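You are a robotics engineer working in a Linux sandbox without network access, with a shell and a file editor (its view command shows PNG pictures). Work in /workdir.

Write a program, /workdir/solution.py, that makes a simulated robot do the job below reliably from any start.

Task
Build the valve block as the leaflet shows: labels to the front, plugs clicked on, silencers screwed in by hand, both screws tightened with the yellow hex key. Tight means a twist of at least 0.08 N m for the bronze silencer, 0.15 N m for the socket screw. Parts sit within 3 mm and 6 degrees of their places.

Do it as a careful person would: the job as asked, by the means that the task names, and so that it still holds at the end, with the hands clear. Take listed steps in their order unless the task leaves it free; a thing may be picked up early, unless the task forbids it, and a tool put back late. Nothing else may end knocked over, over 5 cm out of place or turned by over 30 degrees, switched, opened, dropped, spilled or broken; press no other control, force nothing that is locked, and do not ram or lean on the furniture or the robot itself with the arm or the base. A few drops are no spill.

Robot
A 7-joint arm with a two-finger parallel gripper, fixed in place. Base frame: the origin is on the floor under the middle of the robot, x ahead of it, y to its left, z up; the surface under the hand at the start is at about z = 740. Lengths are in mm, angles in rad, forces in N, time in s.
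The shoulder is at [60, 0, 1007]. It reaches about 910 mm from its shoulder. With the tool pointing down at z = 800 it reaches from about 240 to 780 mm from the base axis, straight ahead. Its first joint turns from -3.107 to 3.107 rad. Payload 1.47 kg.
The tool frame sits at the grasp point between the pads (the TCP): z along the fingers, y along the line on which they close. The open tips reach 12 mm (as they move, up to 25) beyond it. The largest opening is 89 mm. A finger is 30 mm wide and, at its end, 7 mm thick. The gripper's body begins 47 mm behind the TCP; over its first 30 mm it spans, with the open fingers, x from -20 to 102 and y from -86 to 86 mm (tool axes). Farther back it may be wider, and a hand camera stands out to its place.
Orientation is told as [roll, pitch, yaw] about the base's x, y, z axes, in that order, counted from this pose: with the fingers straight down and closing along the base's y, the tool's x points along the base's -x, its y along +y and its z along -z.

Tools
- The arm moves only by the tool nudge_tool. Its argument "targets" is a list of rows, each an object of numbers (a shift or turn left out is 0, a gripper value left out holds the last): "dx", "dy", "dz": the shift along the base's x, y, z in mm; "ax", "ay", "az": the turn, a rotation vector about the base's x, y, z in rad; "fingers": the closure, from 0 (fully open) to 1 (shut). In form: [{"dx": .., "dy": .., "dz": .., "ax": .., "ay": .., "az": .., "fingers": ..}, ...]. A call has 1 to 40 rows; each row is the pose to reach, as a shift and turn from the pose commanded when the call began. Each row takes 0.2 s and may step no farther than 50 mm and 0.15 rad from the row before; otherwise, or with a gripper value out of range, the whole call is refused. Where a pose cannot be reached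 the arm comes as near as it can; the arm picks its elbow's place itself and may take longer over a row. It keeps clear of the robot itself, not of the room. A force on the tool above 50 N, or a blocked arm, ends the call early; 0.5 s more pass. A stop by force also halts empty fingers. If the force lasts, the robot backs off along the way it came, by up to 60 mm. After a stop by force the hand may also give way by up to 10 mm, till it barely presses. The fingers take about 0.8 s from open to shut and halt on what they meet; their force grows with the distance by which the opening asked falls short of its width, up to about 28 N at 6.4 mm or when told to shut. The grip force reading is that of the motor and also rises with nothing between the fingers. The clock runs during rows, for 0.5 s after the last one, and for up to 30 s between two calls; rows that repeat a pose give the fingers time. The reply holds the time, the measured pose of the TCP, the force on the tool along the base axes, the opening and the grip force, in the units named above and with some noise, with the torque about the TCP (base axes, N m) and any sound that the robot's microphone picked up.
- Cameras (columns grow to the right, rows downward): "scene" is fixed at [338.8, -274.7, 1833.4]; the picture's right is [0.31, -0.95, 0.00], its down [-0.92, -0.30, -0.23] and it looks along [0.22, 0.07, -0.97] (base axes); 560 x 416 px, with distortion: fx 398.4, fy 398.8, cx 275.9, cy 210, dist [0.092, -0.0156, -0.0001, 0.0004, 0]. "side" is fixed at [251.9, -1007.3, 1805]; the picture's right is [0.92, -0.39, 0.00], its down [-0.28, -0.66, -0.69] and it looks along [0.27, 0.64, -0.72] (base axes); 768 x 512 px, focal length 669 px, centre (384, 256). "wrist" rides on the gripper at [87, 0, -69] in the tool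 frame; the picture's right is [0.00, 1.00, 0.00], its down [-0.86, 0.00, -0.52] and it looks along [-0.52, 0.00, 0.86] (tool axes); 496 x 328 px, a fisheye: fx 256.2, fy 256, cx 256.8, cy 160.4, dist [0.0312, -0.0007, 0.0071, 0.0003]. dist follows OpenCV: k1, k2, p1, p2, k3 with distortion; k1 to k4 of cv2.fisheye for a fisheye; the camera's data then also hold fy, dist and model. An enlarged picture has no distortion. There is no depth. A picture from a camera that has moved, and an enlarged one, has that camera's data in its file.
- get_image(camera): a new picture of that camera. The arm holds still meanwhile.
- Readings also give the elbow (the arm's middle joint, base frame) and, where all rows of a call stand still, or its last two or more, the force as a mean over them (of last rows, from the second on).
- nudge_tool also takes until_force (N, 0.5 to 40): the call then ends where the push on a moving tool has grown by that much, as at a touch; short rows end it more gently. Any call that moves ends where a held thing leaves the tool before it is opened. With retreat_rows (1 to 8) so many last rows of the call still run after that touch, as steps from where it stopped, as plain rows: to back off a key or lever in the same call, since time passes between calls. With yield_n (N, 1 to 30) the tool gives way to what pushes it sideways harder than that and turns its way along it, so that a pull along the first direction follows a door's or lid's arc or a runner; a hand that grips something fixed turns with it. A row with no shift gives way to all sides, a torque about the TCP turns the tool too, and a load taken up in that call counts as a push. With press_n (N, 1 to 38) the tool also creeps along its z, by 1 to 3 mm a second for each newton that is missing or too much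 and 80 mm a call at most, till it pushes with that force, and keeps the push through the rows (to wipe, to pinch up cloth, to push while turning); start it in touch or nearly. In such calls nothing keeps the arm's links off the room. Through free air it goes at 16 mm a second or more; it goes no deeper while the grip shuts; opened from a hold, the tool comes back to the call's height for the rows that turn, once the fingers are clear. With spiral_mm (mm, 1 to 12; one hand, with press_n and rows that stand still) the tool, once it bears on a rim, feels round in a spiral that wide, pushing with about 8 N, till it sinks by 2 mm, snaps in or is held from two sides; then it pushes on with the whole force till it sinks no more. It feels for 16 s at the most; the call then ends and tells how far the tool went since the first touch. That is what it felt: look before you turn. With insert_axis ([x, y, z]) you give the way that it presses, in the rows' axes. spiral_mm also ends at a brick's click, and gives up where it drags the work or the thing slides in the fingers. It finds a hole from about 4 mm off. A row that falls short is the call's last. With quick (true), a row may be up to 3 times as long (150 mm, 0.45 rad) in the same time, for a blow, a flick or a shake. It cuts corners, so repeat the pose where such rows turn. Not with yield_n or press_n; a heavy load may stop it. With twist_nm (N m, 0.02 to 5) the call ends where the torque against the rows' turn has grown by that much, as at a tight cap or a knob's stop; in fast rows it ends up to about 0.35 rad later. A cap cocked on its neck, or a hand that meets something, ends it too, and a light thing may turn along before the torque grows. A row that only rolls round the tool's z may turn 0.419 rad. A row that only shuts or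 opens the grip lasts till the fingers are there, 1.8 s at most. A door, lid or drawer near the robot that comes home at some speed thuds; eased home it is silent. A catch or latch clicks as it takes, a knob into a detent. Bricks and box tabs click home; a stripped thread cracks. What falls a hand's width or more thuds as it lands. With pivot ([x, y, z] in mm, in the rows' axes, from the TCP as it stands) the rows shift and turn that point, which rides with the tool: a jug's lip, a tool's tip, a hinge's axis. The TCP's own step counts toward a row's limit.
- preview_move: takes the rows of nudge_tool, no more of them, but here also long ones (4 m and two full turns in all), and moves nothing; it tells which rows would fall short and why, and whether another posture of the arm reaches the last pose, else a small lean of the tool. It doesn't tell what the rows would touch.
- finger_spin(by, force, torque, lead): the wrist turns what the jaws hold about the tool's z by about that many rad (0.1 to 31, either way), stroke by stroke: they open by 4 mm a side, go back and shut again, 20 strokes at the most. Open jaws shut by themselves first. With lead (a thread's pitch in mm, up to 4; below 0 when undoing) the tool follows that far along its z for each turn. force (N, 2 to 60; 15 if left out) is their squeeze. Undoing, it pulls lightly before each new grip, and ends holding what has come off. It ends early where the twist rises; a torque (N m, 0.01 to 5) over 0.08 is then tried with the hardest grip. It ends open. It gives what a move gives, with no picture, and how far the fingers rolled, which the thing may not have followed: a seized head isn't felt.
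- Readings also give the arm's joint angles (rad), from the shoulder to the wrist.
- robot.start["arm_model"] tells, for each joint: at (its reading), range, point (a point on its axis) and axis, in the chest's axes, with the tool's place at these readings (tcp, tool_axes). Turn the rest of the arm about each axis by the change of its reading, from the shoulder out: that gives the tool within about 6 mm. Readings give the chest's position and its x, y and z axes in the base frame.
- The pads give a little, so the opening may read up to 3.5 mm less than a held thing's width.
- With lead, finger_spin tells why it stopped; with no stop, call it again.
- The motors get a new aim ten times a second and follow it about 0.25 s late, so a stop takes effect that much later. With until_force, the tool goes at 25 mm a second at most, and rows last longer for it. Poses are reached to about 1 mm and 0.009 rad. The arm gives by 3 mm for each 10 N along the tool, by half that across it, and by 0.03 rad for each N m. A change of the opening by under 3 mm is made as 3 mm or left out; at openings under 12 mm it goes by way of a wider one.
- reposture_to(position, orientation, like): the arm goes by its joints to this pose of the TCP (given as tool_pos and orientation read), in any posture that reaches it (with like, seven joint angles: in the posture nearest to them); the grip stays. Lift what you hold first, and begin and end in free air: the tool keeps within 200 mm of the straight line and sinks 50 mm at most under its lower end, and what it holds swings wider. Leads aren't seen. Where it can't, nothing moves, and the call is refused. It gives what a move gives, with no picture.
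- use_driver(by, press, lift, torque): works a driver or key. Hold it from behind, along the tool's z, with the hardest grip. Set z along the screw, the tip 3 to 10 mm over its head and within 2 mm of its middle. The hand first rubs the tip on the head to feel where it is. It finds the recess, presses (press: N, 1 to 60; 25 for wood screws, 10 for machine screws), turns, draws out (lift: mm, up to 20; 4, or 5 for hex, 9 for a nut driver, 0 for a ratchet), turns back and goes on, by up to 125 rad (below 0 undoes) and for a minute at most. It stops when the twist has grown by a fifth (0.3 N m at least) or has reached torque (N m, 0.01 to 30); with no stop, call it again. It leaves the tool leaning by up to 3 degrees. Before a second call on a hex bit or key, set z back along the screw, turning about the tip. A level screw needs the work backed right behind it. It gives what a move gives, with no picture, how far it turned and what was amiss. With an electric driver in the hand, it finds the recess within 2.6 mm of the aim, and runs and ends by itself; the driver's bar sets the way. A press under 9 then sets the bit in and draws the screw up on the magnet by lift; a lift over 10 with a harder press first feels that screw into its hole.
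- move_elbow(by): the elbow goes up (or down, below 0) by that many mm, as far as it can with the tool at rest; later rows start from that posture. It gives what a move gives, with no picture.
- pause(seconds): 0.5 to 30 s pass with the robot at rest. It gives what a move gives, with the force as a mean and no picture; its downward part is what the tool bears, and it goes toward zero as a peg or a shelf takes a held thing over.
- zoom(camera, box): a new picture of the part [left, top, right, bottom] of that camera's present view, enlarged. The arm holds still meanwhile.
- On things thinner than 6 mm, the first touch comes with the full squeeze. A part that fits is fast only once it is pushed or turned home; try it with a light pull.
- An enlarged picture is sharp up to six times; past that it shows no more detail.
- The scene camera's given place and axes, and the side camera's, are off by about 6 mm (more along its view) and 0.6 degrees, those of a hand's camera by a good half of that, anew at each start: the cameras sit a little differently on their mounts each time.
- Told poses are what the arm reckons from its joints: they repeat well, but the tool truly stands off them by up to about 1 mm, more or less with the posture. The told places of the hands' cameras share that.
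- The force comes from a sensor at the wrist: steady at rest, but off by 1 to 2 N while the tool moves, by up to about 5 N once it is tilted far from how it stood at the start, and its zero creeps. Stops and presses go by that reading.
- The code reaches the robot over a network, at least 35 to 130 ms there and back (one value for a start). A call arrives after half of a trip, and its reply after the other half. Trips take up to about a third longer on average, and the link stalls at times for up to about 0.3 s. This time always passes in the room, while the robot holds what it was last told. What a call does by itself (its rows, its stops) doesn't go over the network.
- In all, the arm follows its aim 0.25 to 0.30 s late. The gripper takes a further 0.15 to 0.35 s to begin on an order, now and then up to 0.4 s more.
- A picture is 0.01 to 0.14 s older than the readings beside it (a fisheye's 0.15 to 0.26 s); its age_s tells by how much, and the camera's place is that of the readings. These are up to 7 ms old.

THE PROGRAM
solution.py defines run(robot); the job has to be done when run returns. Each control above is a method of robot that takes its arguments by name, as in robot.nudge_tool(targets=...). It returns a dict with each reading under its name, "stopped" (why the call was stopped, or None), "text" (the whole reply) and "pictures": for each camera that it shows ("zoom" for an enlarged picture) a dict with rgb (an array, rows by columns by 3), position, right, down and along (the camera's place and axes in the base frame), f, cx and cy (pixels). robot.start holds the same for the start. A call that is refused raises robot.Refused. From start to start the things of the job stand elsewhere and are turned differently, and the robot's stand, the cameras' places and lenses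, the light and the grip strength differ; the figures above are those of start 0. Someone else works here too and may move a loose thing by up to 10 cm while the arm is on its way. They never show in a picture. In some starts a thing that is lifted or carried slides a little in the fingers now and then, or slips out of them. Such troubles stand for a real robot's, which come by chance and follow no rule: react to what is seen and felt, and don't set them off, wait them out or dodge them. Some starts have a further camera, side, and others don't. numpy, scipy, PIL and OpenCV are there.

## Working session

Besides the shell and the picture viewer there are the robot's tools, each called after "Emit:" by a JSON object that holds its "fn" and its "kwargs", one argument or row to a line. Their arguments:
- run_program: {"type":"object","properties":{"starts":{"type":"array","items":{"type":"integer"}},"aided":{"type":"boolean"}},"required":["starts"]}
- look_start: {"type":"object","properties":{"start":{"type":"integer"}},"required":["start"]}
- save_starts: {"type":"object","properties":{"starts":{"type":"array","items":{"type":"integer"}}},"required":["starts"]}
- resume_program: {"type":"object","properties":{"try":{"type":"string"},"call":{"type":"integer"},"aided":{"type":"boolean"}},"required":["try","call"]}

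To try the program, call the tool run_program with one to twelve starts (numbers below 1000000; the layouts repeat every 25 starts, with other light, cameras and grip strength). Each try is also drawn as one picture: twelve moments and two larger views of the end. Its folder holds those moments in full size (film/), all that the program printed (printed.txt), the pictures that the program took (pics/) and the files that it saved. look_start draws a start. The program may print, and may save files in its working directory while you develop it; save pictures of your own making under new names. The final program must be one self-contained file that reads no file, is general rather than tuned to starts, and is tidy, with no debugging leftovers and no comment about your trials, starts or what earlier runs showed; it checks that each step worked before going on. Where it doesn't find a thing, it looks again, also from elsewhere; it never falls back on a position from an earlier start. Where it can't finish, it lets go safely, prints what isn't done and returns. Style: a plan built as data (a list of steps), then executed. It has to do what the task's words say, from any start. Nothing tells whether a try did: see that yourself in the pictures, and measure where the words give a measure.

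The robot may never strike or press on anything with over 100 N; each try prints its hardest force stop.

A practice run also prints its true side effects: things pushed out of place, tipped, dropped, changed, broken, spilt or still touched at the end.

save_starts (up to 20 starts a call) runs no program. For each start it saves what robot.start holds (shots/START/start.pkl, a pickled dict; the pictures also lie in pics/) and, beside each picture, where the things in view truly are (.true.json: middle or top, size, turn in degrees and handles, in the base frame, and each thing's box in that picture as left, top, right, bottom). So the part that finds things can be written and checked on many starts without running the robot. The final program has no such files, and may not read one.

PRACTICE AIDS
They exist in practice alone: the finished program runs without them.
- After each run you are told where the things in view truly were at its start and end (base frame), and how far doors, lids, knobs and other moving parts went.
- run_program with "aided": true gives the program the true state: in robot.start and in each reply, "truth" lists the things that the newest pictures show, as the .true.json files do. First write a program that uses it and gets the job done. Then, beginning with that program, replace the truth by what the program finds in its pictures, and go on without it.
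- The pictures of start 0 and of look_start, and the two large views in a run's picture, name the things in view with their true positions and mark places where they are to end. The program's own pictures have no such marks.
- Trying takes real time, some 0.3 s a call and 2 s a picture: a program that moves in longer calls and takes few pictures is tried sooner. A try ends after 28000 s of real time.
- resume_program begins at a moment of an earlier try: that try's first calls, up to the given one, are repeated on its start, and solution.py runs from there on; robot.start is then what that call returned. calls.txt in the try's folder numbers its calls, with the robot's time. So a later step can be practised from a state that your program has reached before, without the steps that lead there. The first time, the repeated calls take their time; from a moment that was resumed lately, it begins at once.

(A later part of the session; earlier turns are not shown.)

```bash
cd /workdir && cat src/f_world.py src/g_arm.py src/h_plan.py
```

```text
# ---------------------------------------------------------------- finding things

RESTING = (5, 5, 0.2, 0.003, 0.003, 0.2)        # the slack of a thing on a level surface
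LOOSE = (8, 8, 8, 0.02, 0.02, 0.1)              # and of one seen by a camera that is not calibrated yet
CLOSE = 0.45                                    # mm per pixel at which a view shows a thing's details
Guess = namedtuple('Guess', 'kind pose proof')


class Thing:
    def __init__(self, kind, frame):
        self.kind, self.shape, self.pose = kind, kind.shape, frame
        self.fixed = kind is MANIFOLD       # it is not expected to move
        self.views = []                     # the close ones that showed it where it is now

    @property
    def middle(self):
        return carry(self.pose, self.shape.middle)


def sound(proof):
    return proof.shown > 0.45 and proof.paint > 0.62 and proof.edges > 0.45 and proof.paint + proof.edges > 1.3


def guesses(kind, starts, views, screens, slack=RESTING, most=4):
    """The distinct poses to which the best of these starts settle, the likeliest first."""
    shape, step, distinct = kind.shape, kind.shape.radius / 3, []
    slid = sorted((slide(shape, start, views, screens, step) for start in starts), key=lambda pair: -pair[1])
    for frame, score in slid:
        if score > max(0, 0.7 * slid[0][1]) and len(distinct) < most and all(kind.gap(frame, other) > 6 for other in distinct):
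            distinct.append(frame)
    distinct += [swung(frame, carry(frame, shape.middle), Z * HALF) for frame in distinct[:1]]
    found = []
    for frame in distinct:
        scale = min(view.scale(frame[:3, 3]) for view in views)
        frame = fit(shape, slide(shape, frame, views, screens, step)[0], views, slack,
                    reach=max(2.0, 4 * scale, shape.radius / 25), screens=screens)
        proof = judge(shape, frame, views, screens)
        toppled = (1 - frame[2, 2]) ** 2 * 20 * scale       # a coarse picture needs more to show an unusual pose
        found.append(Guess(kind, frame, proof._replace(merit=proof.merit - toppled)))
    return sorted(found, key=lambda guess: -guess.proof.merit)


def calibrate(eye, manifold, views):
    """Finds how the camera sits on the hand, and where the manifold stands, from views of it from several sides.

    Gives how far, in mm, the views still disagree.
    """
    told, shape = eye.mount, manifold.shape
    manifold.pose = MANIFOLD.standing(turn(Z * heading(manifold.pose[:, 0])), manifold.middle, BENCH)
    for reach in (5, 2):
        sightings, start = [], manifold.pose
        for view in views:
            frame = fit(shape, slide(shape, start, [view], (), 4)[0] if reach > 2 else start, [view], LOOSE, reach=reach)
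            points = view.edges(shape, frame, ())[0][::8]
            trace('calib', reach, judge(shape, frame, [view]).edges)  # dev
            if judge(shape, frame, [view]).edges > 0.7:
                sightings.append((view, carry(invert(frame), points), view.pixels(points), view.scale(frame[:3, 3])))
        if len(sightings) < 3:
            return math.inf

        def misses(change):
            eye.mount = told @ twist(change[:6])
            manifold.pose = start @ pose((*change[6:8], 0), turn(Z * change[8]))
            return np.concatenate([(view.pixels(carry(manifold.pose, points)) - pixels).ravel() * scale / len(points) ** 0.5
                                   for view, points, pixels, scale in sightings])

        best = least_squares(lambda change: np.r_[misses(change) / 0.2, change[:3] / 4, change[3:6] / 0.007], np.zeros(9))
    return norm(misses(best.x)) / math.sqrt(len(sightings))


class World:
    """The things whose places are known, and the one in the hand, which is not among them."""

    def __init__(self):
        self.things, self.held = [], None

    def of(self, kind):
        return [thing for thing in self.things if thing.kind is kind]

    def besides(self, *things):
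        return [thing for thing in self.things if thing not in things]

    def lacks(self, kind):
        return len(self.of(kind)) + bool(self.held and self.held.kind is kind) < kind.count

    def berths(self, kind):
        """The poses at which holders take a thing of this kind."""
        if kind is KEY:
            return [stand.pose @ pose(Z * -44) for stand in self.of(STAND)]
        return [tray.pose @ pose(X * slot) for tray in self.of(TRAY) for slot in SLOTS if not kind.folds]

    def berthed(self, kind, frame):
        return any(norm((frame - berth)[:3, 3]) < 8 for berth in self.berths(kind))

    def blobs(self, kind, view):
        """The middles of the patches of a kind's paint that no known thing accounts for."""
        known = [thing for thing in self.things if thing.kind.paint == kind.paint or thing.kind not in (MANIFOLD, TRAY, STAND)]
        mask = (view.paints[PAINTS.index(kind.paint)] > 0.3) & ~view.covered(known, 3)
        _, _, stats, middles = cv2.connectedComponentsWithStats(mask.astype(np.uint8))
        smallest = np.prod(np.sort(np.ptp(corners_of(kind.shape.pieces[0]), axis=0))[1:]) / 4
        spots = [view.point_at(middle, BENCH + 20) for middle in middles]
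        return [middle for middle, spot, area in zip(middles[1:], spots[1:], stats[1:, cv2.CC_STAT_AREA])
                if area * view.scale(spot) ** 2 > smallest and norm(spot - SHOULDER) < 1300]

    def starts(self, kind, view, pixel):
        """Poses from which to try a kind on a patch of its paint: in a holder near it, or else lying on the bench."""
        hearts = [(berth, carry(berth, kind.heart)) for berth in self.berths(kind)]
        berths = [berth for berth, heart in hearts if norm(view.pixels(heart) - pixel) * view.scale(heart) < 20]
        if berths:
            return [pose(berth[:3, 3], axes) for berth in berths for axes in kind.headings(np.eye(3))]
        return [kind.standing(axes, view.point_at(pixel, carry(kind.standing(axes, Z, BENCH), kind.heart)[2]), BENCH)
                for rest in kind.rests for axes in kind.headings(rest)]

    def notice(self, views, kinds, slack=RESTING):
        """Adds the things of these kinds that the views show and that are not known yet."""
        found = []
        for kind, view in itertools.product(filter(self.lacks, kinds), views):
            for pixel in self.blobs(kind, view):
                best = guesses(kind, self.starts(kind, view, pixel), [view], self.things, slack)[:1]
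                found += [(guess, view) for guess in best if sound(guess.proof)]
        for guess, view in sorted(found, key=lambda pair: (not self.berthed(*pair[0][:2]), -pair[0].proof.merit)):
            proof = judge(guess.kind.shape, guess.pose, [view], self.things)
            heart = carry(guess.pose, guess.kind.heart)
            alone = all(thing.shape.distance(carry(invert(thing.pose), [heart]))[0] > 3 for thing in self.things)
            if sound(proof) and proof.area > 0.7 * guess.proof.area and alone and self.lacks(guess.kind):
                self.things.append(Thing(guess.kind, guess.pose))
                trace('noticed', guess.kind.name, guess.pose, proof)  # dev

    def review(self, views):
        """Forgets the loose things that the views show to be gone, and adds those that they show anew."""
        for view, thing in itertools.product(views, list(self.things)):
            if not thing.fixed and thing in self.things:
                proof = judge(thing.shape, thing.pose, [view], self.besides(thing))
                if proof.shown > 0.7 and proof.area > thing.shape.radius ** 2 / 2 and proof.paint < 0.55:
                    self.things.remove(thing)
                    trace('gone', thing.kind.name, thing.pose, proof)  # dev
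        for kinds in ((LEAFLET,), (TRAY, STAND), (BAR, KEY, VALVE, BLANK, PLUG, SILENCER), (VALVE, PLUG, SILENCER), (SCREW,)):
            self.notice(views, kinds)

    def examine(self, thing, view):
        """Settles a loose thing's pose from a close view.

        Gives the lead of that pose over the best other one, or None if the thing is not there.
        """
        kind, screens = thing.kind, self.besides(thing)
        starts = [thing.pose, *self.starts(kind, view, view.pixels(carry(thing.pose, kind.heart)))]
        found = [guess for guess in guesses(kind, starts, [view], screens, most=8) if sound(guess.proof)]
        if not found:
            return None
        if norm(carry(found[0].pose, kind.shape.middle) - thing.middle) > 5:
            thing.views = []

        def merit(guess):
            refits = [(fit(kind.shape, guess.pose, [old], RESTING, reach=2, screens=screens), old) for old in thing.views]
            return guess.proof.merit + sum(judge(kind.shape, frame, [old], screens).merit for frame, old in refits)

        (best, frame), *others = sorted(((merit(guess), guess.pose) for guess in found), key=lambda pair: -pair[0])
        trace('examined', kind.name, frame, found[0].proof, [(round(best - m), round(kind.gap(frame, f))) for m, f in others])  # dev
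        thing.pose, thing.views = kind.like(frame, thing.pose), thing.views[-2:] + [view]
        return min((best - rival for rival, other in others if kind.gap(frame, other) > 8), default=math.inf)


# ---------------------------------------------------------------- the robot's controls

WIDEST = 89.0


def between(start, end, step=45.0, bend=0.14):
    """The poses on the straight way from one pose to another, without the first."""
    shift, swing = end[:3, 3] - start[:3, 3], turn_of(end[:3, :3] @ start[:3, :3].T)
    count = max(1, math.ceil(max(norm(shift) / step, norm(swing) / bend) - 1e-6))
    return [pose(start[:3, 3] + shift * k / count, turn(swing * k / count) @ start[:3, :3]) for k in range(1, count + 1)]


class Arm:
    """The robot's controls in terms of poses. `aim` is the commanded pose, from which the rows of a move count."""

    def __init__(self, robot):
        self.robot = robot
        self.note(robot.start)
        self.aim = self.tool

    def note(self, reply):
        self.reply, self.opening, self.stopped = reply, reply['opening'], reply['stopped']
        self.tool = pose(reply['tool_pos'], Rotation.from_euler('xyz', reply['orientation']).as_matrix() @ HAND_DOWN)
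        self.force, self.moment = np.array(reply['wrist_force']), np.array(reply['moment'])
        self.joints = np.array(reply['joint angles'])

    def follow(self, poses, opening=None, **options):
        """Goes through the poses, one row each, and tells whether it got to the last."""
        for first in range(0, len(poses), 40):
            chunk, start = poses[first:first + 40], self.aim
            rows = [dict(zip(('dx', 'dy', 'dz', 'ax', 'ay', 'az'),
                             map(float, [*(goal - start)[:3, 3], *turn_of(goal[:3, :3] @ start[:3, :3].T)])))
                    for goal in chunk]
            if opening is not None:
                rows[0]['fingers'] = float(np.clip(1 - opening / WIDEST, 0, 1))
            self.note(self.robot.nudge_tool(targets=rows, **options))
            if not self.stopped and 'out of reach' not in self.reply['text']:
                self.aim = chunk[-1]
                continue
            self.aim = self.tool
            if "row's line" in self.reply['text']:
                line = [step for pair in zip([start, *chunk], chunk) for step in between(*pair, 0.1, 0.001)]
                self.aim = min(line, key=lambda step: norm(twist_of(invert(step) @ self.tool) * [1, 1, 1, 100, 100, 100]))
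            return False
        return True

    def go(self, *goals, step=45.0, **options):
        """Goes straight to each goal in turn and settles at the last."""
        poses = [row for pair in zip([self.aim, *goals], goals) for row in between(*pair, step)]
        return self.follow(poses + poses[-1:], **options)

    def reposture(self, goal, joints):
        angles = Rotation.from_matrix(goal[:3, :3] @ HAND_DOWN).as_euler('xyz')
        self.note(self.robot.reposture_to(position=goal[:3, 3].tolist(), orientation=angles.tolist(), like=joints.tolist()))
        self.aim = self.tool if self.stopped else goal
        return not self.stopped

    def rest(self):
        self.follow([self.aim] * 2)

    def grip(self, opening):
        self.follow([self.aim], opening)


# ---------------------------------------------------------------- room to move, and grips

# The hand behind its fingers, with some room to spare: palm, body, wrist, camera and the camera's bracket.
HAND = Shape(block(52, 116, -80, -42), block(88, 124, -175, -72), rod(52, -290, -170),
             block(56, 56, -80, -42, (82, 0)), block(110, 60, -150, -72, (74, 0)))
HOVER = 55.0            # how far over a grip the hand stops to look
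STEEPEST = 1.25         # the most that the hand is tilted at the bench

# A way to hold a kind: the axis that the fingers close along, the width there, the point to centre the pads on,
# and how far the finger tips should and must reach past that point. The first is the one that it is mounted with.
Hold = namedtuple('Hold', 'axis width heart reach least')
HOLDS = {
    VALVE: (Hold(Y, 51.6, (0, 0, 19), 9, -2), Hold(X, 21.7, (0, 0, 19), 9, -2)),
    BLANK: (Hold(Y, 51.6, (0, 0, 19), 9, -2), Hold(X, 21.7, (0, 0, 19), 9, -2)),
    PLUG: (Hold(Y, 19.9, (0, 0, 14), 8, 0), Hold(X, 17.8, (0, 0, 14), 8, 0)),
    BAR: (Hold(Y, 26, (44, 0, 8), 5, 1), Hold(Y, 26, (0, 0, 8), 5, -1), Hold(Z, 14, (0, 0, 7), 8, -1)),
    SILENCER: (Hold(X, 17.8, (0, 0, 22), 7, 3),),
    SCREW: (Hold(X, 12.9, (0, 0, 5), 4, 2.4),),
    KEY: (Hold(X, 76, (0, 0, 97), 9, 3), Hold(Y, 15.9, (0, 0, 97), 9, 3)),
}
# `pose` is the thing's, `grip` the tool's in the thing's frame, and `goal` where to set it down for a new grip.
Pick = namedtuple('Pick', 'pose hold grip opening goal')


class Trouble(Exception):
    """A move did not go as planned; the step may be tried again."""


def tilt_of(frame):
    """How far a tool is from pointing straight down."""
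    return math.acos(np.clip(-frame[2, 2], -1, 1))


def opened(width, by=8.0):
    return min(width + by, WIDEST)


class Room:
    """The bench, and points on the things that are in the way."""

    def __init__(self, things):
        clouds = [carry(thing.pose, thing.shape.cloud) for thing in things]
        self.points = np.vstack([np.zeros((0, 3)), *clouds])
        self.shyness = np.concatenate([[], *(np.full(len(cloud), 10.0 * (thing.kind is LEAFLET))
                                             for thing, cloud in zip(things, clouds))])

    def around(self, shape, frame, far=30.0):
        """How far a placed shape is from the nearest thing, or `far` if that is less."""
        corners = carry(frame, shape.hull)
        near = ((self.points > corners.min(0) - far - 10) & (self.points < corners.max(0) + far + 10)).all(1)
        return (shape.distance(carry(invert(frame), self.points[near])) - self.shyness[near]).min(initial=far)

    def for_hand(self, tool, opening):
        """The room that the hand has at this pose; negative if the arm cannot put it there."""
        over_bench = carry(tool, HAND.hull)[:, 2].min() - BENCH
        if over_bench < 0 or joints_for(tool) is None:
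            return -1.0
        return min(over_bench + 3, self.around(HAND, tool) * 1.5, self.around(fingers(round(opening)), tool))

    def takes(self, tool, opening, rise=HOVER, least=2.0):
        """Whether the hand can come straight down to this pose."""
        return self.for_hand(tool, opening) >= least and joints_for(shifted(tool, Z * rise)) is not None


def variants(kind, frame):
    """The poses of a kind that look the same as this one."""
    count = kind.folds or 24
    return [frame @ pose(axes=turn(Z * 2 * math.pi * step / count)) for step in range(count)]


def floor_of(kind, axes):
    """The plane, in a thing's frame, that the fingers must stay above when it is set down with these axes."""
    return (Z, 1.3) if axes[2, 2] > 0.99 else (axes[2], (kind.shape.hull @ axes[2]).min() + 2)


def grip_with(hold, axes, floors):
    """The tool's pose in a thing's frame that puts most of the pads on it and keeps the tips off the floors, or None."""
    across, along = axes[:, 0], axes[:, 2]

    def reach(aside):
        return min(hold.reach, *((up @ (hold.heart + aside * across) - 15 * abs(up @ across) - height) / max(-up @ along, 0.02)
                                 for up, height in floors))

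    aside = max(np.arange(-12, 13, 2), key=lambda aside: reach(aside) - 0.25 * abs(aside))
    if reach(aside) < hold.least or any(up @ along > 0.05 for up, _ in floors):
        return None
    return pose(hold.heart + aside * across + (reach(aside) - tip_depth(hold.width)) * along, axes)


def approaches(thing):
    """The ways in which the hand can meet a thing as it lies: its pose, the hold, and the tool's axes in its frame."""
    kind = thing.kind
    for frame, hold, side in itertools.product(variants(kind, thing.pose)[::1 if kind.folds else 2], HOLDS[kind], (1, -1)):
        if abs(frame[2, :3] @ hold.axis) < 0.08 and (side > 0 or kind.folds):
            for angle in np.radians(np.arange(0, 360, 5)):
                along = turn(hold.axis * angle) @ (X if hold.axis[2] else -Z)
                axes = np.c_[np.cross(side * hold.axis, along), side * hold.axis, along]
                if tilt_of(frame[:3, :3] @ axes) <= STEEPEST:
                    yield frame, hold, axes


def picks(thing, rests, room, joints):
    """The picks that there is room for and after which the thing can be put into one of these rests, the best first."""
    kind, found = thing.kind, []
    for (frame, hold, axes), rest in itertools.product(approaches(thing), rests):
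        grip = grip_with(hold, axes, [floor_of(kind, frame[:3, :3]), floor_of(kind, rest)])
        posture = None if grip is None or abs(rest[2] @ hold.axis) > 0.05 else joints_for(frame @ grip)
        if posture is not None:
            cost = (tilt_of(frame @ grip) + 1.05 * tilt_of(rest @ axes) + 0.03 * np.abs(posture - joints).sum()
                    + 0.5 * HOLDS[kind].index(hold) - 0.02 * (carry(invert(grip), hold.heart)[2] < 20) - 3 * rest[2, 2])
            found.append((cost, frame, hold, grip, rest))
    for least, spare in ((5, 14), (2, 14), (1.5, 7)):
        for _, frame, hold, grip, rest in sorted(found, key=lambda option: option[0]):
            if room.takes(frame @ grip, opened(hold.width, spare), least=least):
                yield Pick(frame, hold, grip, opened(hold.width, spare), None), rest


def free_spots(room, kind, near):
    """Places within easy reach where the bench has room for a thing of this kind, the nearest first."""
    spots = [np.array([x, y, BENCH]) for x in range(420, 701, 40) for y in range(-440, 441, 40)]
    spots = sorted((spot for spot in spots if norm(spot[:2] - SHOULDER[:2]) < 640), key=lambda spot: norm(spot - near))
    free = (spot for spot in spots if np.linalg.norm(room.points[:, :2] - spot[:2], axis=1).min() > kind.shape.radius + 30)
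    return list(itertools.islice(free, 12))


def put_down(kind, hold, grip, rest, room, spots, joints):
    """Where on these spots the hand can set down what it holds, in this rest, the easiest first at each spot."""
    if carry(kind.standing(rest, Z, BENCH) @ grip, HAND.hull)[:, 2].min() < BENCH + 2:
        return
    for spot in spots:
        frames = [kind.standing(turn(Z * step * math.pi / 8) @ rest, spot, BENCH) for step in range(16)]
        postures = [(frame, joints_for(frame @ grip, STRETCH - 10)) for frame in frames]
        for frame, _ in sorted((pair for pair in postures if pair[1] is not None), key=lambda pair: norm(pair[1] - joints)):
            if room.takes(frame @ grip, opened(hold.width), least=4):
                yield frame


def plan_pick(world, thing, serves, joints):
    """A pick whose grip `serves` the work to come; or else one that brings the thing to where there is such a pick."""
    kind, room = thing.kind, Room(world.besides(thing))

    def direct(thing):
        return next((pick for pick, _ in picks(thing, [np.eye(3)], room, joints) if serves(pick.hold, pick.grip)), None)

    found = direct(thing)
    if found:
        return found
    better = [rest for rest in kind.rests if rest[2, 2] > min(thing.pose[2, 2] + 0.5, 0.9) and (kind.folds or rest[2, 2] < 0.9)]
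    spots = free_spots(room, kind, thing.middle)
    for pick, rest in itertools.islice(picks(thing, better, room, joints), 60):
        goals = put_down(kind, pick.hold, pick.grip, rest, room, spots, joints_for(pick.pose @ pick.grip))
        for goal in itertools.islice(goals, 8):
            if rest[2, 2] < 0.9 or direct(Thing(kind, goal)):
                return pick._replace(goal=goal)
    return None


def sector(room, tool, about, opening):
    """The widest range of angles, up to a little over half a turn, through which the tool can swing about an upright.

    Gives the highest and the lowest angle.
    """
    step, runs, before = math.pi / 24, [[]], None
    for angle in step * np.arange(-24, 60):
        swing = swung(tool, about, Z * angle)
        joints = joints_for(swing) if room.takes(swing, opening, 15) else None
        if joints is None or before is not None and np.abs(joints - before).max() > 0.6:
            runs.append([])
        runs[-1] += [] if joints is None else [angle]
        before = joints
    widest = max(runs, key=len)[:48] or [0.0]
    spare = max(0, len(widest) - 27) // 2
    return widest[-1 - spare], widest[spare]
```

```bash
cd /workdir && cat dev/lib.py dev/sub.py dev/base3.py dev/e12.py dev/e13.py dev/r6.py dev/r9.py dev/show.sh dev/grid.py; ls runs; ls runs/019_start0 runs/019_start0/pics | head -50
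```

```text
import pickle,sys,glob,time
exec(''.join(open(f).read() for f in sorted(glob.glob('/workdir/src/[a-f]_*.py'))))
np.set_printoptions(suppress=True,linewidth=160)
def eye_of(s):
    S=pickle.load(open(f'/workdir/shots/{s}/start.pkl','rb'))
    return Eye(S['pictures']['wrist'],pose(S['tool_pos'],Rotation.from_euler('xyz',S['orientation']).as_matrix()@HAND_DOWN))
EYE=eye_of(0); EYE.mount=twist(np.array([86.1404,-3.2006,-65.0843,-0.4224,-0.4336,1.5315])); EYE.cast=np.array([1.01,1,1.17],np.float32)
def load(n): return pickle.load(open(glob.glob('/workdir/runs/%03d_*/log.pkl'%n)[0],'rb'))
def loads(n,s): return pickle.load(open('/workdir/runs/%03d_start%d/log.pkl'%(n,s),'rb'))
def V_(l,eye=None): return View(l['pic'],pose(l['p'],l['R']),l['opening'],eye or EYE)
def overlay(v,items,k=1,gain=1,screens=()):
    im=cv2.resize(np.clip(v.rgb*float(gain),0,255).astype(np.uint8),None,fx=k,fy=k,interpolation=cv2.INTER_CUBIC)
    for (shape,frame),c in zip(items,itertools.cycle([(0,255,0),(255,0,255),(0,255,255)])):
        p=v.edges(shape,frame,screens)[0]
        for u in v.pixels(p): cv2.circle(im,tuple(int(t) for t in np.round((u+.5)*k-.5)),1 if k>1 else 0,c,-1)
    return im
PCOL=np.array([(0,0,0),(120,120,120),(255,255,255),(0,0,0),(0,80,255),(0,0,130),(255,0,0),(255,130,0),(255,255,0),(160,160,0),(120,60,20)],np.uint8)
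def paintmap(v):
    P=v.paints*np.array([.01,.5,1,1,1,.9,1,1,1,.8,.7])[:,None,None]; im=PCOL[P.argmax(0)]; im[P.max(0)<=0]=(0,255,0); im[np.abs(P).max(0)==0]=(0,70,0); return im
def out(ims,name='/workdir/view/a.png',cols=None,size=None):
    if size: ims=[cv2.resize(i,(size,size),interpolation=cv2.INTER_AREA) for i in ims]
    h=max(i.shape[0] for i in ims); w=max(i.shape[1] for i in ims); ims=[np.pad(i,((0,h-i.shape[0]),(0,w-i.shape[1]),(0,0))) for i in ims]
    cols=cols or len(ims); ims=list(ims)+[np.zeros_like(ims[0])]*(-len(ims)%cols)
    cv2.imwrite(name,np.vstack([np.hstack(ims[i:i+cols]) for i in range(0,len(ims),cols)])[...,::-1])
def survey(s):
    L=loads(19,s); e=eye_of(s); c=np.median(np.vstack([l['pic']['rgb'].reshape(-1,3) for l in L[:4]]),0); e.cast=(c/c[1]).astype(np.float32)
    return L,[V_(l,e) for l in L]
def sub(f,a,b):
    s=open('/workdir/src/'+f).read(); assert s.count(a)==1,(s.count(a),a); open('/workdir/src/'+f,'w').write(s.replace(a,b))
def cut(f,a,b,new):
    s=open('/workdir/src/'+f).read(); i=s.index(a); j=s.index(b,i) if b else len(s); open('/workdir/src/'+f,'w').write(s[:i]+new+s[j:])
import builtins, pickle
_f=open("log.txt","w")
def print(*a,**k): builtins.print(*a,file=_f,flush=True)
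LOG=[]
np.set_printoptions(suppress=True,linewidth=200)
class Eye0: pass
EYE=Eye0(); EYE.mount=twist(np.array([86.1404,-3.2006,-65.0843,-0.4224,-0.4336,1.5315])); EYE.cast=np.array([.95,.94,1.09],np.float32)
MAN=pose((639.67,-180.19,776),turn(Z*-1.5693))
def show(a,tag=''):
    r=a.reply
    extra=[l for l in r['text'].split('\n') if l.split(':')[0] not in ('time','tool_pos','orientation','wrist_force','moment','opening','finger_force','joint angles','elbow','chest position','chest axes','stopped') and 'joints allow' not in l and 'stopped in' not in l]
    print(tag,'t',r['time'],'p',r['tool_pos'],'o',r['orientation'],'F',r['wrist_force'],'M',r['moment'],'op',r['opening'],'q7',r['joint angles'][6],(r['stopped'] or '')[:60],extra)
def see(a,pt,rad,tag=''):
    v=carry(invert(a.tool@EYE.mount),pt); th=math.atan2(math.hypot(v[0],v[1]),v[2])
    u=np.array([256.8,160.4])+256*th*(1+.0312*th**2)*v[:2]/max(1e-9,math.hypot(v[0],v[1])); h=256*rad/norm(v)
    r=a.robot.zoom(camera='wrist',box=[int(round(b)) for b in (max(0,u[0]-h),max(0,u[1]-h),min(496,u[0]+h),min(328,u[1]+h))])
    LOG.append(dict(tag=tag,pic=r['pictures']['zoom'],p=a.tool[:3,3],R=a.tool[:3,:3],opening=a.opening)); pickle.dump(LOG,open('log.pkl','wb'))
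    return View(r['pictures']['zoom'],a.tool,a.opening,EYE)
def sideshot(a,pt,rad=45):
    v=np.array([[0.9195,-0.3931,0],[-0.2832,-0.6623,-0.6936],[0.2727,0.6378,-0.7203]])@(np.array(pt)-[251.9,-1007.3,1805.0])
    u=np.array([384,256])+669.3*v[:2]/v[2]; h=669.3*rad/v[2]
    a.robot.zoom(camera='side',box=[int(round(b)) for b in (u[0]-h*1.35,u[1]-h,u[0]+h*1.35,u[1]+h)])
def rep(a,T):
    q=joints_for(T,646,3.0); assert q is not None,T
    a.reposture(T,q); a.rest()
H=twist(np.array([-45.42335332663174, 0.013154184164250182, 100.93351511234829, -3.057637327543271, -0.0003638431977758749, -0.7197123722613987]))@pose((2.4,.2,2.3))
S=np.array([627.7,-258.4,833.])
def P(yaw,off=(0,0,0)): return pose(S,turn(Z*yaw))@pose(off)@invert(H)
def tip(a,yaw): return carry(invert(pose(S,turn(Z*yaw))),(a.tool@H)[:3,3]).round(1)
def st(a,yaw,tag=''):
    tq=(a.moment+np.cross((a.tool[:3,3]-S)/1000,a.force))[2]
    print(tag,round(yaw,2),round(heading((a.tool@H)[:3,0]),3),tip(a,yaw),a.force,a.moment,round(tq,3),a.reply['time'],(a.stopped or '')[:70],[l for l in a.reply['text'].split('\n') if 'heard' in l]); return tq
def arc(y0,y1,z,step=.14):
    n=max(1,math.ceil(abs(y1-y0)/step)); return [P(y0+(y1-y0)*k/n,(0,0,z)) for k in [*range(1,n+1),n]]
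def run(robot):
    a=Arm(robot); show(a)
    a.go(shifted(a.aim,(0,0,8))); a.follow(arc(.47,1.3,5)); y=1.3; st(a,y)
    for stroke in range(4):
        a.go(P(y,(0,0,-8)),step=2,until_force=3); st(a,y,'touch')
        if tip(a,y)[2]>-3:
            for k in range(4):
                a.follow(arc(y,y-.28,-3)); y-=.28; st(a,y,'seek')
                if tip(a,y)[2]<-2.2: break
            a.go(P(y,(0,0,-8)),step=2,until_force=3); st(a,y,'touch')
        z=tip(a,y)[2]
        while y>-1.7:
            a.follow(arc(y,y-.5,z,.05),twist_nm=.08); y-=.5; tq=st(a,y,'turn')
            if a.stopped:
                y=heading((a.tool@H)[:3,0])
                for k in range(12):
                    a.follow(arc(y,y-.025,z)); y-=.025
                    if st(a,y,'tight')>.45: break
                a.follow(arc(y,y+.06,z)); y+=.06; st(a,y,'back')
                a.follow(arc(y,y,5)); st(a,y,'out'); see(a,carry(a.tool@H,(0,0,70)),70); sideshot(a,S+[0,0,5],30)
                return
        a.follow(arc(y,y+.02,z)); a.follow(arc(y,y,3)); st(a,y,'out')
        a.follow(arc(y,y+math.pi,3)); y+=math.pi
def shot(a,box,tag):
    r=a.robot.zoom(camera='wrist',box=box)
    LOG.append(dict(tag=tag,pic=r['pictures']['zoom'],p=a.tool[:3,3],R=a.tool[:3,:3],opening=a.opening,truth=r.get('truth')))
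def run(robot):
    a=Arm(robot); show(a)
    for yaw,ys in ((-math.pi/2,(-10,-270)),(math.pi/2,(-510,-250,10,270)),(-math.pi/2,(510,250))):
        for y in ys:
            x=60+math.sqrt(540**2-min(abs(y),200)**2) if abs(y)<400 else 60+math.sqrt(600**2-y*y)
            T=hand_down((x,y,1070),yaw)
            if abs(y)>400: T=pose((540,y*.92,1060),turn(Y*-.2)@T[:3,:3])
            rep(a,T); shot(a,[115,0,399,220],'survey')
    rep(a,pose((560,-60,1100),turn(Y*-.8)@hand_down((0,0,0),-math.pi/2)[:3,:3])); shot(a,[115,0,399,220],'leaflet')
    pickle.dump(LOG,open('log.pkl','wb'))
exec(open('/workdir/dev/lib.py').read())
import json
NAME={'air valve':VALVE,'blanking block':BLANK,'clamp bar':BAR,'indicator plug':PLUG,'bronze silencer':SILENCER,'socket screw':SCREW}
ims=[]
for s in map(int,sys.argv[1:]):
    L,V=survey(s); W=World(); W.notice(V[2:6],[MANIFOLD]); m=W.things[0]
    if m.pose[1,0]>0: print('flipped'); m.pose=m.pose@pose(axes=turn(Z*math.pi))
    e=V[0].eye; m0=e.mount
    r=calibrate(e,m,[v for v in V if judge(m.shape,m.pose,[v]).shown>.6]); print(s,'calib',round(r,2),twist_of(invert(m0)@e.mount).round(3))
    for kinds,vs in (([LEAFLET],[V[8]]),([TRAY,STAND],V[2:6]),(KINDS[4:9],V[2:6]),(KINDS[4:],V[2:6])):
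        t=time.time(); W.notice(vs,[k for k in kinds if W.lacks(k)]); print(round(time.time()-t,1),end=' ')
    print('lacks',[k.name for k in KINDS if W.lacks(k)])
    T=json.load(open(f'shots/{s}/pics/000_scene.true.json'))['things']
    for th in W.things:
        p=judge(th.shape,th.pose,th.views,W.besides(th))
        c=[t for t in T if NAME.get(t['name']) is th.kind]
        e=min(c,key=lambda t:norm(th.middle-t['centre'])) if c else None
        dy=wrap(math.degrees(heading(th.pose[:,0]))-e['yaw'],360/th.kind.folds) if e and th.kind.folds and not e['tilt'] else 0
        if p.edges<.7 or p.paint<.75 or e and (norm(th.middle-e['centre'])>2.5 or abs(dy)>5 or abs(th.pose[2,2]-math.cos(math.radians(e['tilt'])))>.1):
            print('  ',th.kind.name,th.middle.round(),round(math.degrees(heading(th.pose[:,0]))),round(th.pose[2,2],2),np.round(p,2),e and ((th.middle-e['centre']).round(),e['yaw'],e['tilt']))
exec(open('/workdir/dev/lib.py').read())
L=load(4)[:12]
for i,l in enumerate(L): print(i,l['tag'],np.round(l['p']),np.round(l['R'][:,2],2),round(l['pic']['f']))
for idx in (range(12),[0,2,4],[0,2,4,7],[6,7,10],[0,4,6,7,10],[1,3,6,10]):
    e=eye_of(0); e.cast=EYE.cast; m0=e.mount; V=[V_(l,e) for l in L]
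    m=Thing(MANIFOLD,pose((642,-178,776),turn(Z*-1.56)))
    r=calibrate(e,m,[V[i] for i in idx]); print(list(idx),round(r,2),twist_of(invert(m0)@e.mount).round(3),twist_of(m.pose).round(3))
    E=[]
    for v in V:
        f=fit(m.shape,m.pose,[v],RESTING,reach=2); E.append((f-m.pose)[:2,3]); 
    print(np.round(E,1).T)
print([round(judge(m.shape,fit(m.shape,m.pose,[v],LOOSE),[v]).edges,2) for v in V])
print(np.array([twist_of(invert(m.pose)@fit(m.shape,m.pose,[v],LOOSE)) for v in V]).round(3))
out([overlay(V[i],[(m.shape,fit(m.shape,m.pose,[V[i]],LOOSE))],2) for i in (0,7)])
#!/bin/bash
# show.sh run : compact log
sed -e "s/, \"joints allow a turn[^\"]*\"//; s/\[\"joints allow a turn[^\"]*\"\]//" /workdir/runs/$1*/log.txt -e "s|; the commanded pose now lies.*got||; s| q \[[^]]*\]||" | sed -e 's/"joints allow a turn[^"]*",\? \?//' | grep -v '^ *$' | cut -c1-${2:-420}
import sys
from PIL import Image
import numpy as np, cv2
# grid.py out cols scale files...
out,cols,scale=sys.argv[1],int(sys.argv[2]),float(sys.argv[3])
ims=[]
for f in sys.argv[4:]:
    im=np.array(Image.open(f).convert('RGB'))
    im=cv2.resize(im,None,fx=scale,fy=scale,interpolation=cv2.INTER_CUBIC if scale>1 else cv2.INTER_AREA)
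    cv2.putText(im,f.split('/')[-1][:-4],(3,12),0,0.45,(0,255,0),1)
    ims.append(im)
h=max(i.shape[0] for i in ims); w=max(i.shape[1] for i in ims)
rows=(len(ims)+cols-1)//cols
G=np.zeros((rows*h,cols*w,3),np.uint8)
for k,i in enumerate(ims):
    r,c=divmod(k,cols); G[r*h:r*h+i.shape[0],c*w:c*w+i.shape[1]]=i
Image.fromarray(G).save(out)
003_start0
004_start0
005_start0
006_start0
007_start0
008_start0
009_start0
010_start0
011_start0
012_start0
013_start0
014_start0
015_start0
016_start0
017_start0
018_start0
019_start0
019_start1
019_start10
019_start11
019_start2
019_start3
019_start4
019_start5
019_start6
019_start7
019_start8
019_start9
runs/019_start0:
calls.txt
film
film.png
log.pkl
log.txt
pics
printed.txt
solution.py

runs/019_start0/pics:
000_scene.json
000_scene.png
000_side.json
000_side.png
000_wrist.json
000_wrist.png
003_zoom.json
003_zoom.png
007_zoom.json
007_zoom.png
011_zoom.json
011_zoom.png
014_zoom.json
014_zoom.png
018_zoom.json
018_zoom.png
022_zoom.json
022_zoom.png
025_zoom.json
025_zoom.png
029_zoom.json
029_zoom.png
033_zoom.json
033_zoom.png
```

View /workdir/start0/pics/000_scene.png

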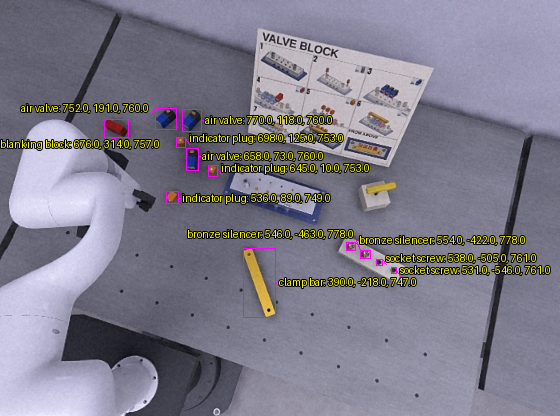

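```bash
cd /workdir && ls runs/003_start0/pics runs/004_start0/pics view | head -120; cat runs/019_start0/calls.txt | tail -12
```

```text
runs/003_start0/pics:
000_scene.json
000_scene.png
000_side.json
000_side.png
000_wrist.json
000_wrist.png
001_zoom.json
001_zoom.png
002_zoom.json
002_zoom.png
003_zoom.json
003_zoom.png
004_zoom.json
004_zoom.png
005_zoom.json
005_zoom.png
006_zoom.json
006_zoom.png
007_zoom.json
007_zoom.png
008_zoom.json
008_zoom.png
009_zoom.json
009_zoom.png
010_zoom.json
010_zoom.png
011_zoom.json
011_zoom.png
012_zoom.json
012_zoom.png
014_wrist.json
014_wrist.png
015_zoom.json
015_zoom.png

runs/004_start0/pics:
000_scene.json
000_scene.png
000_side.json
000_side.png
000_wrist.json
000_wrist.png
002_zoom.json
002_zoom.png
005_zoom.json
005_zoom.png
007_zoom.json
007_zoom.png
009_zoom.json
009_zoom.png
012_zoom.json
012_zoom.png
014_zoom.json
014_zoom.png
016_zoom.json
016_zoom.png
019_zoom.json
019_zoom.png
021_zoom.json
021_zoom.png
023_zoom.json
023_zoom.png
026_zoom.json
026_zoom.png
028_zoom.json
028_zoom.png
032_wrist.json
032_wrist.png
034_zoom.json
034_zoom.png
036_wrist.json
036_wrist.png
037_zoom.json
037_zoom.png
039_wrist.json
039_wrist.png
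040_zoom.json
040_zoom.png
042_wrist.json
042_wrist.png
043_zoom.json
043_zoom.png
046_wrist.json
046_wrist.png
047_zoom.json
047_zoom.png
049_wrist.json
049_wrist.png
050_zoom.json
050_zoom.png
052_wrist.json
052_wrist.png
053_zoom.json
053_zoom.png

view:
a.png
b.png
m0.png
m12.png
m18.png
m24.png
m6.png
16 20.6 s reposture_to
17 22.4 s nudge_tool
18 22.5 s zoom
19 26.4 s reposture_to
20 27.4 s nudge_tool
21 27.5 s zoom
22 28.8 s reposture_to
23 30.0 s nudge_tool
24 30.1 s zoom
25 32.1 s reposture_to
26 33.1 s nudge_tool
27 33.2 s zoom
```

```bash
cd /workdir && python3 dev/grid.py view/a.png 4 0.75 runs/003_start0/pics/0{01,02,03,04,05,06,07,08,09,10,11,12}_zoom.png
```

```text
(no output)
```

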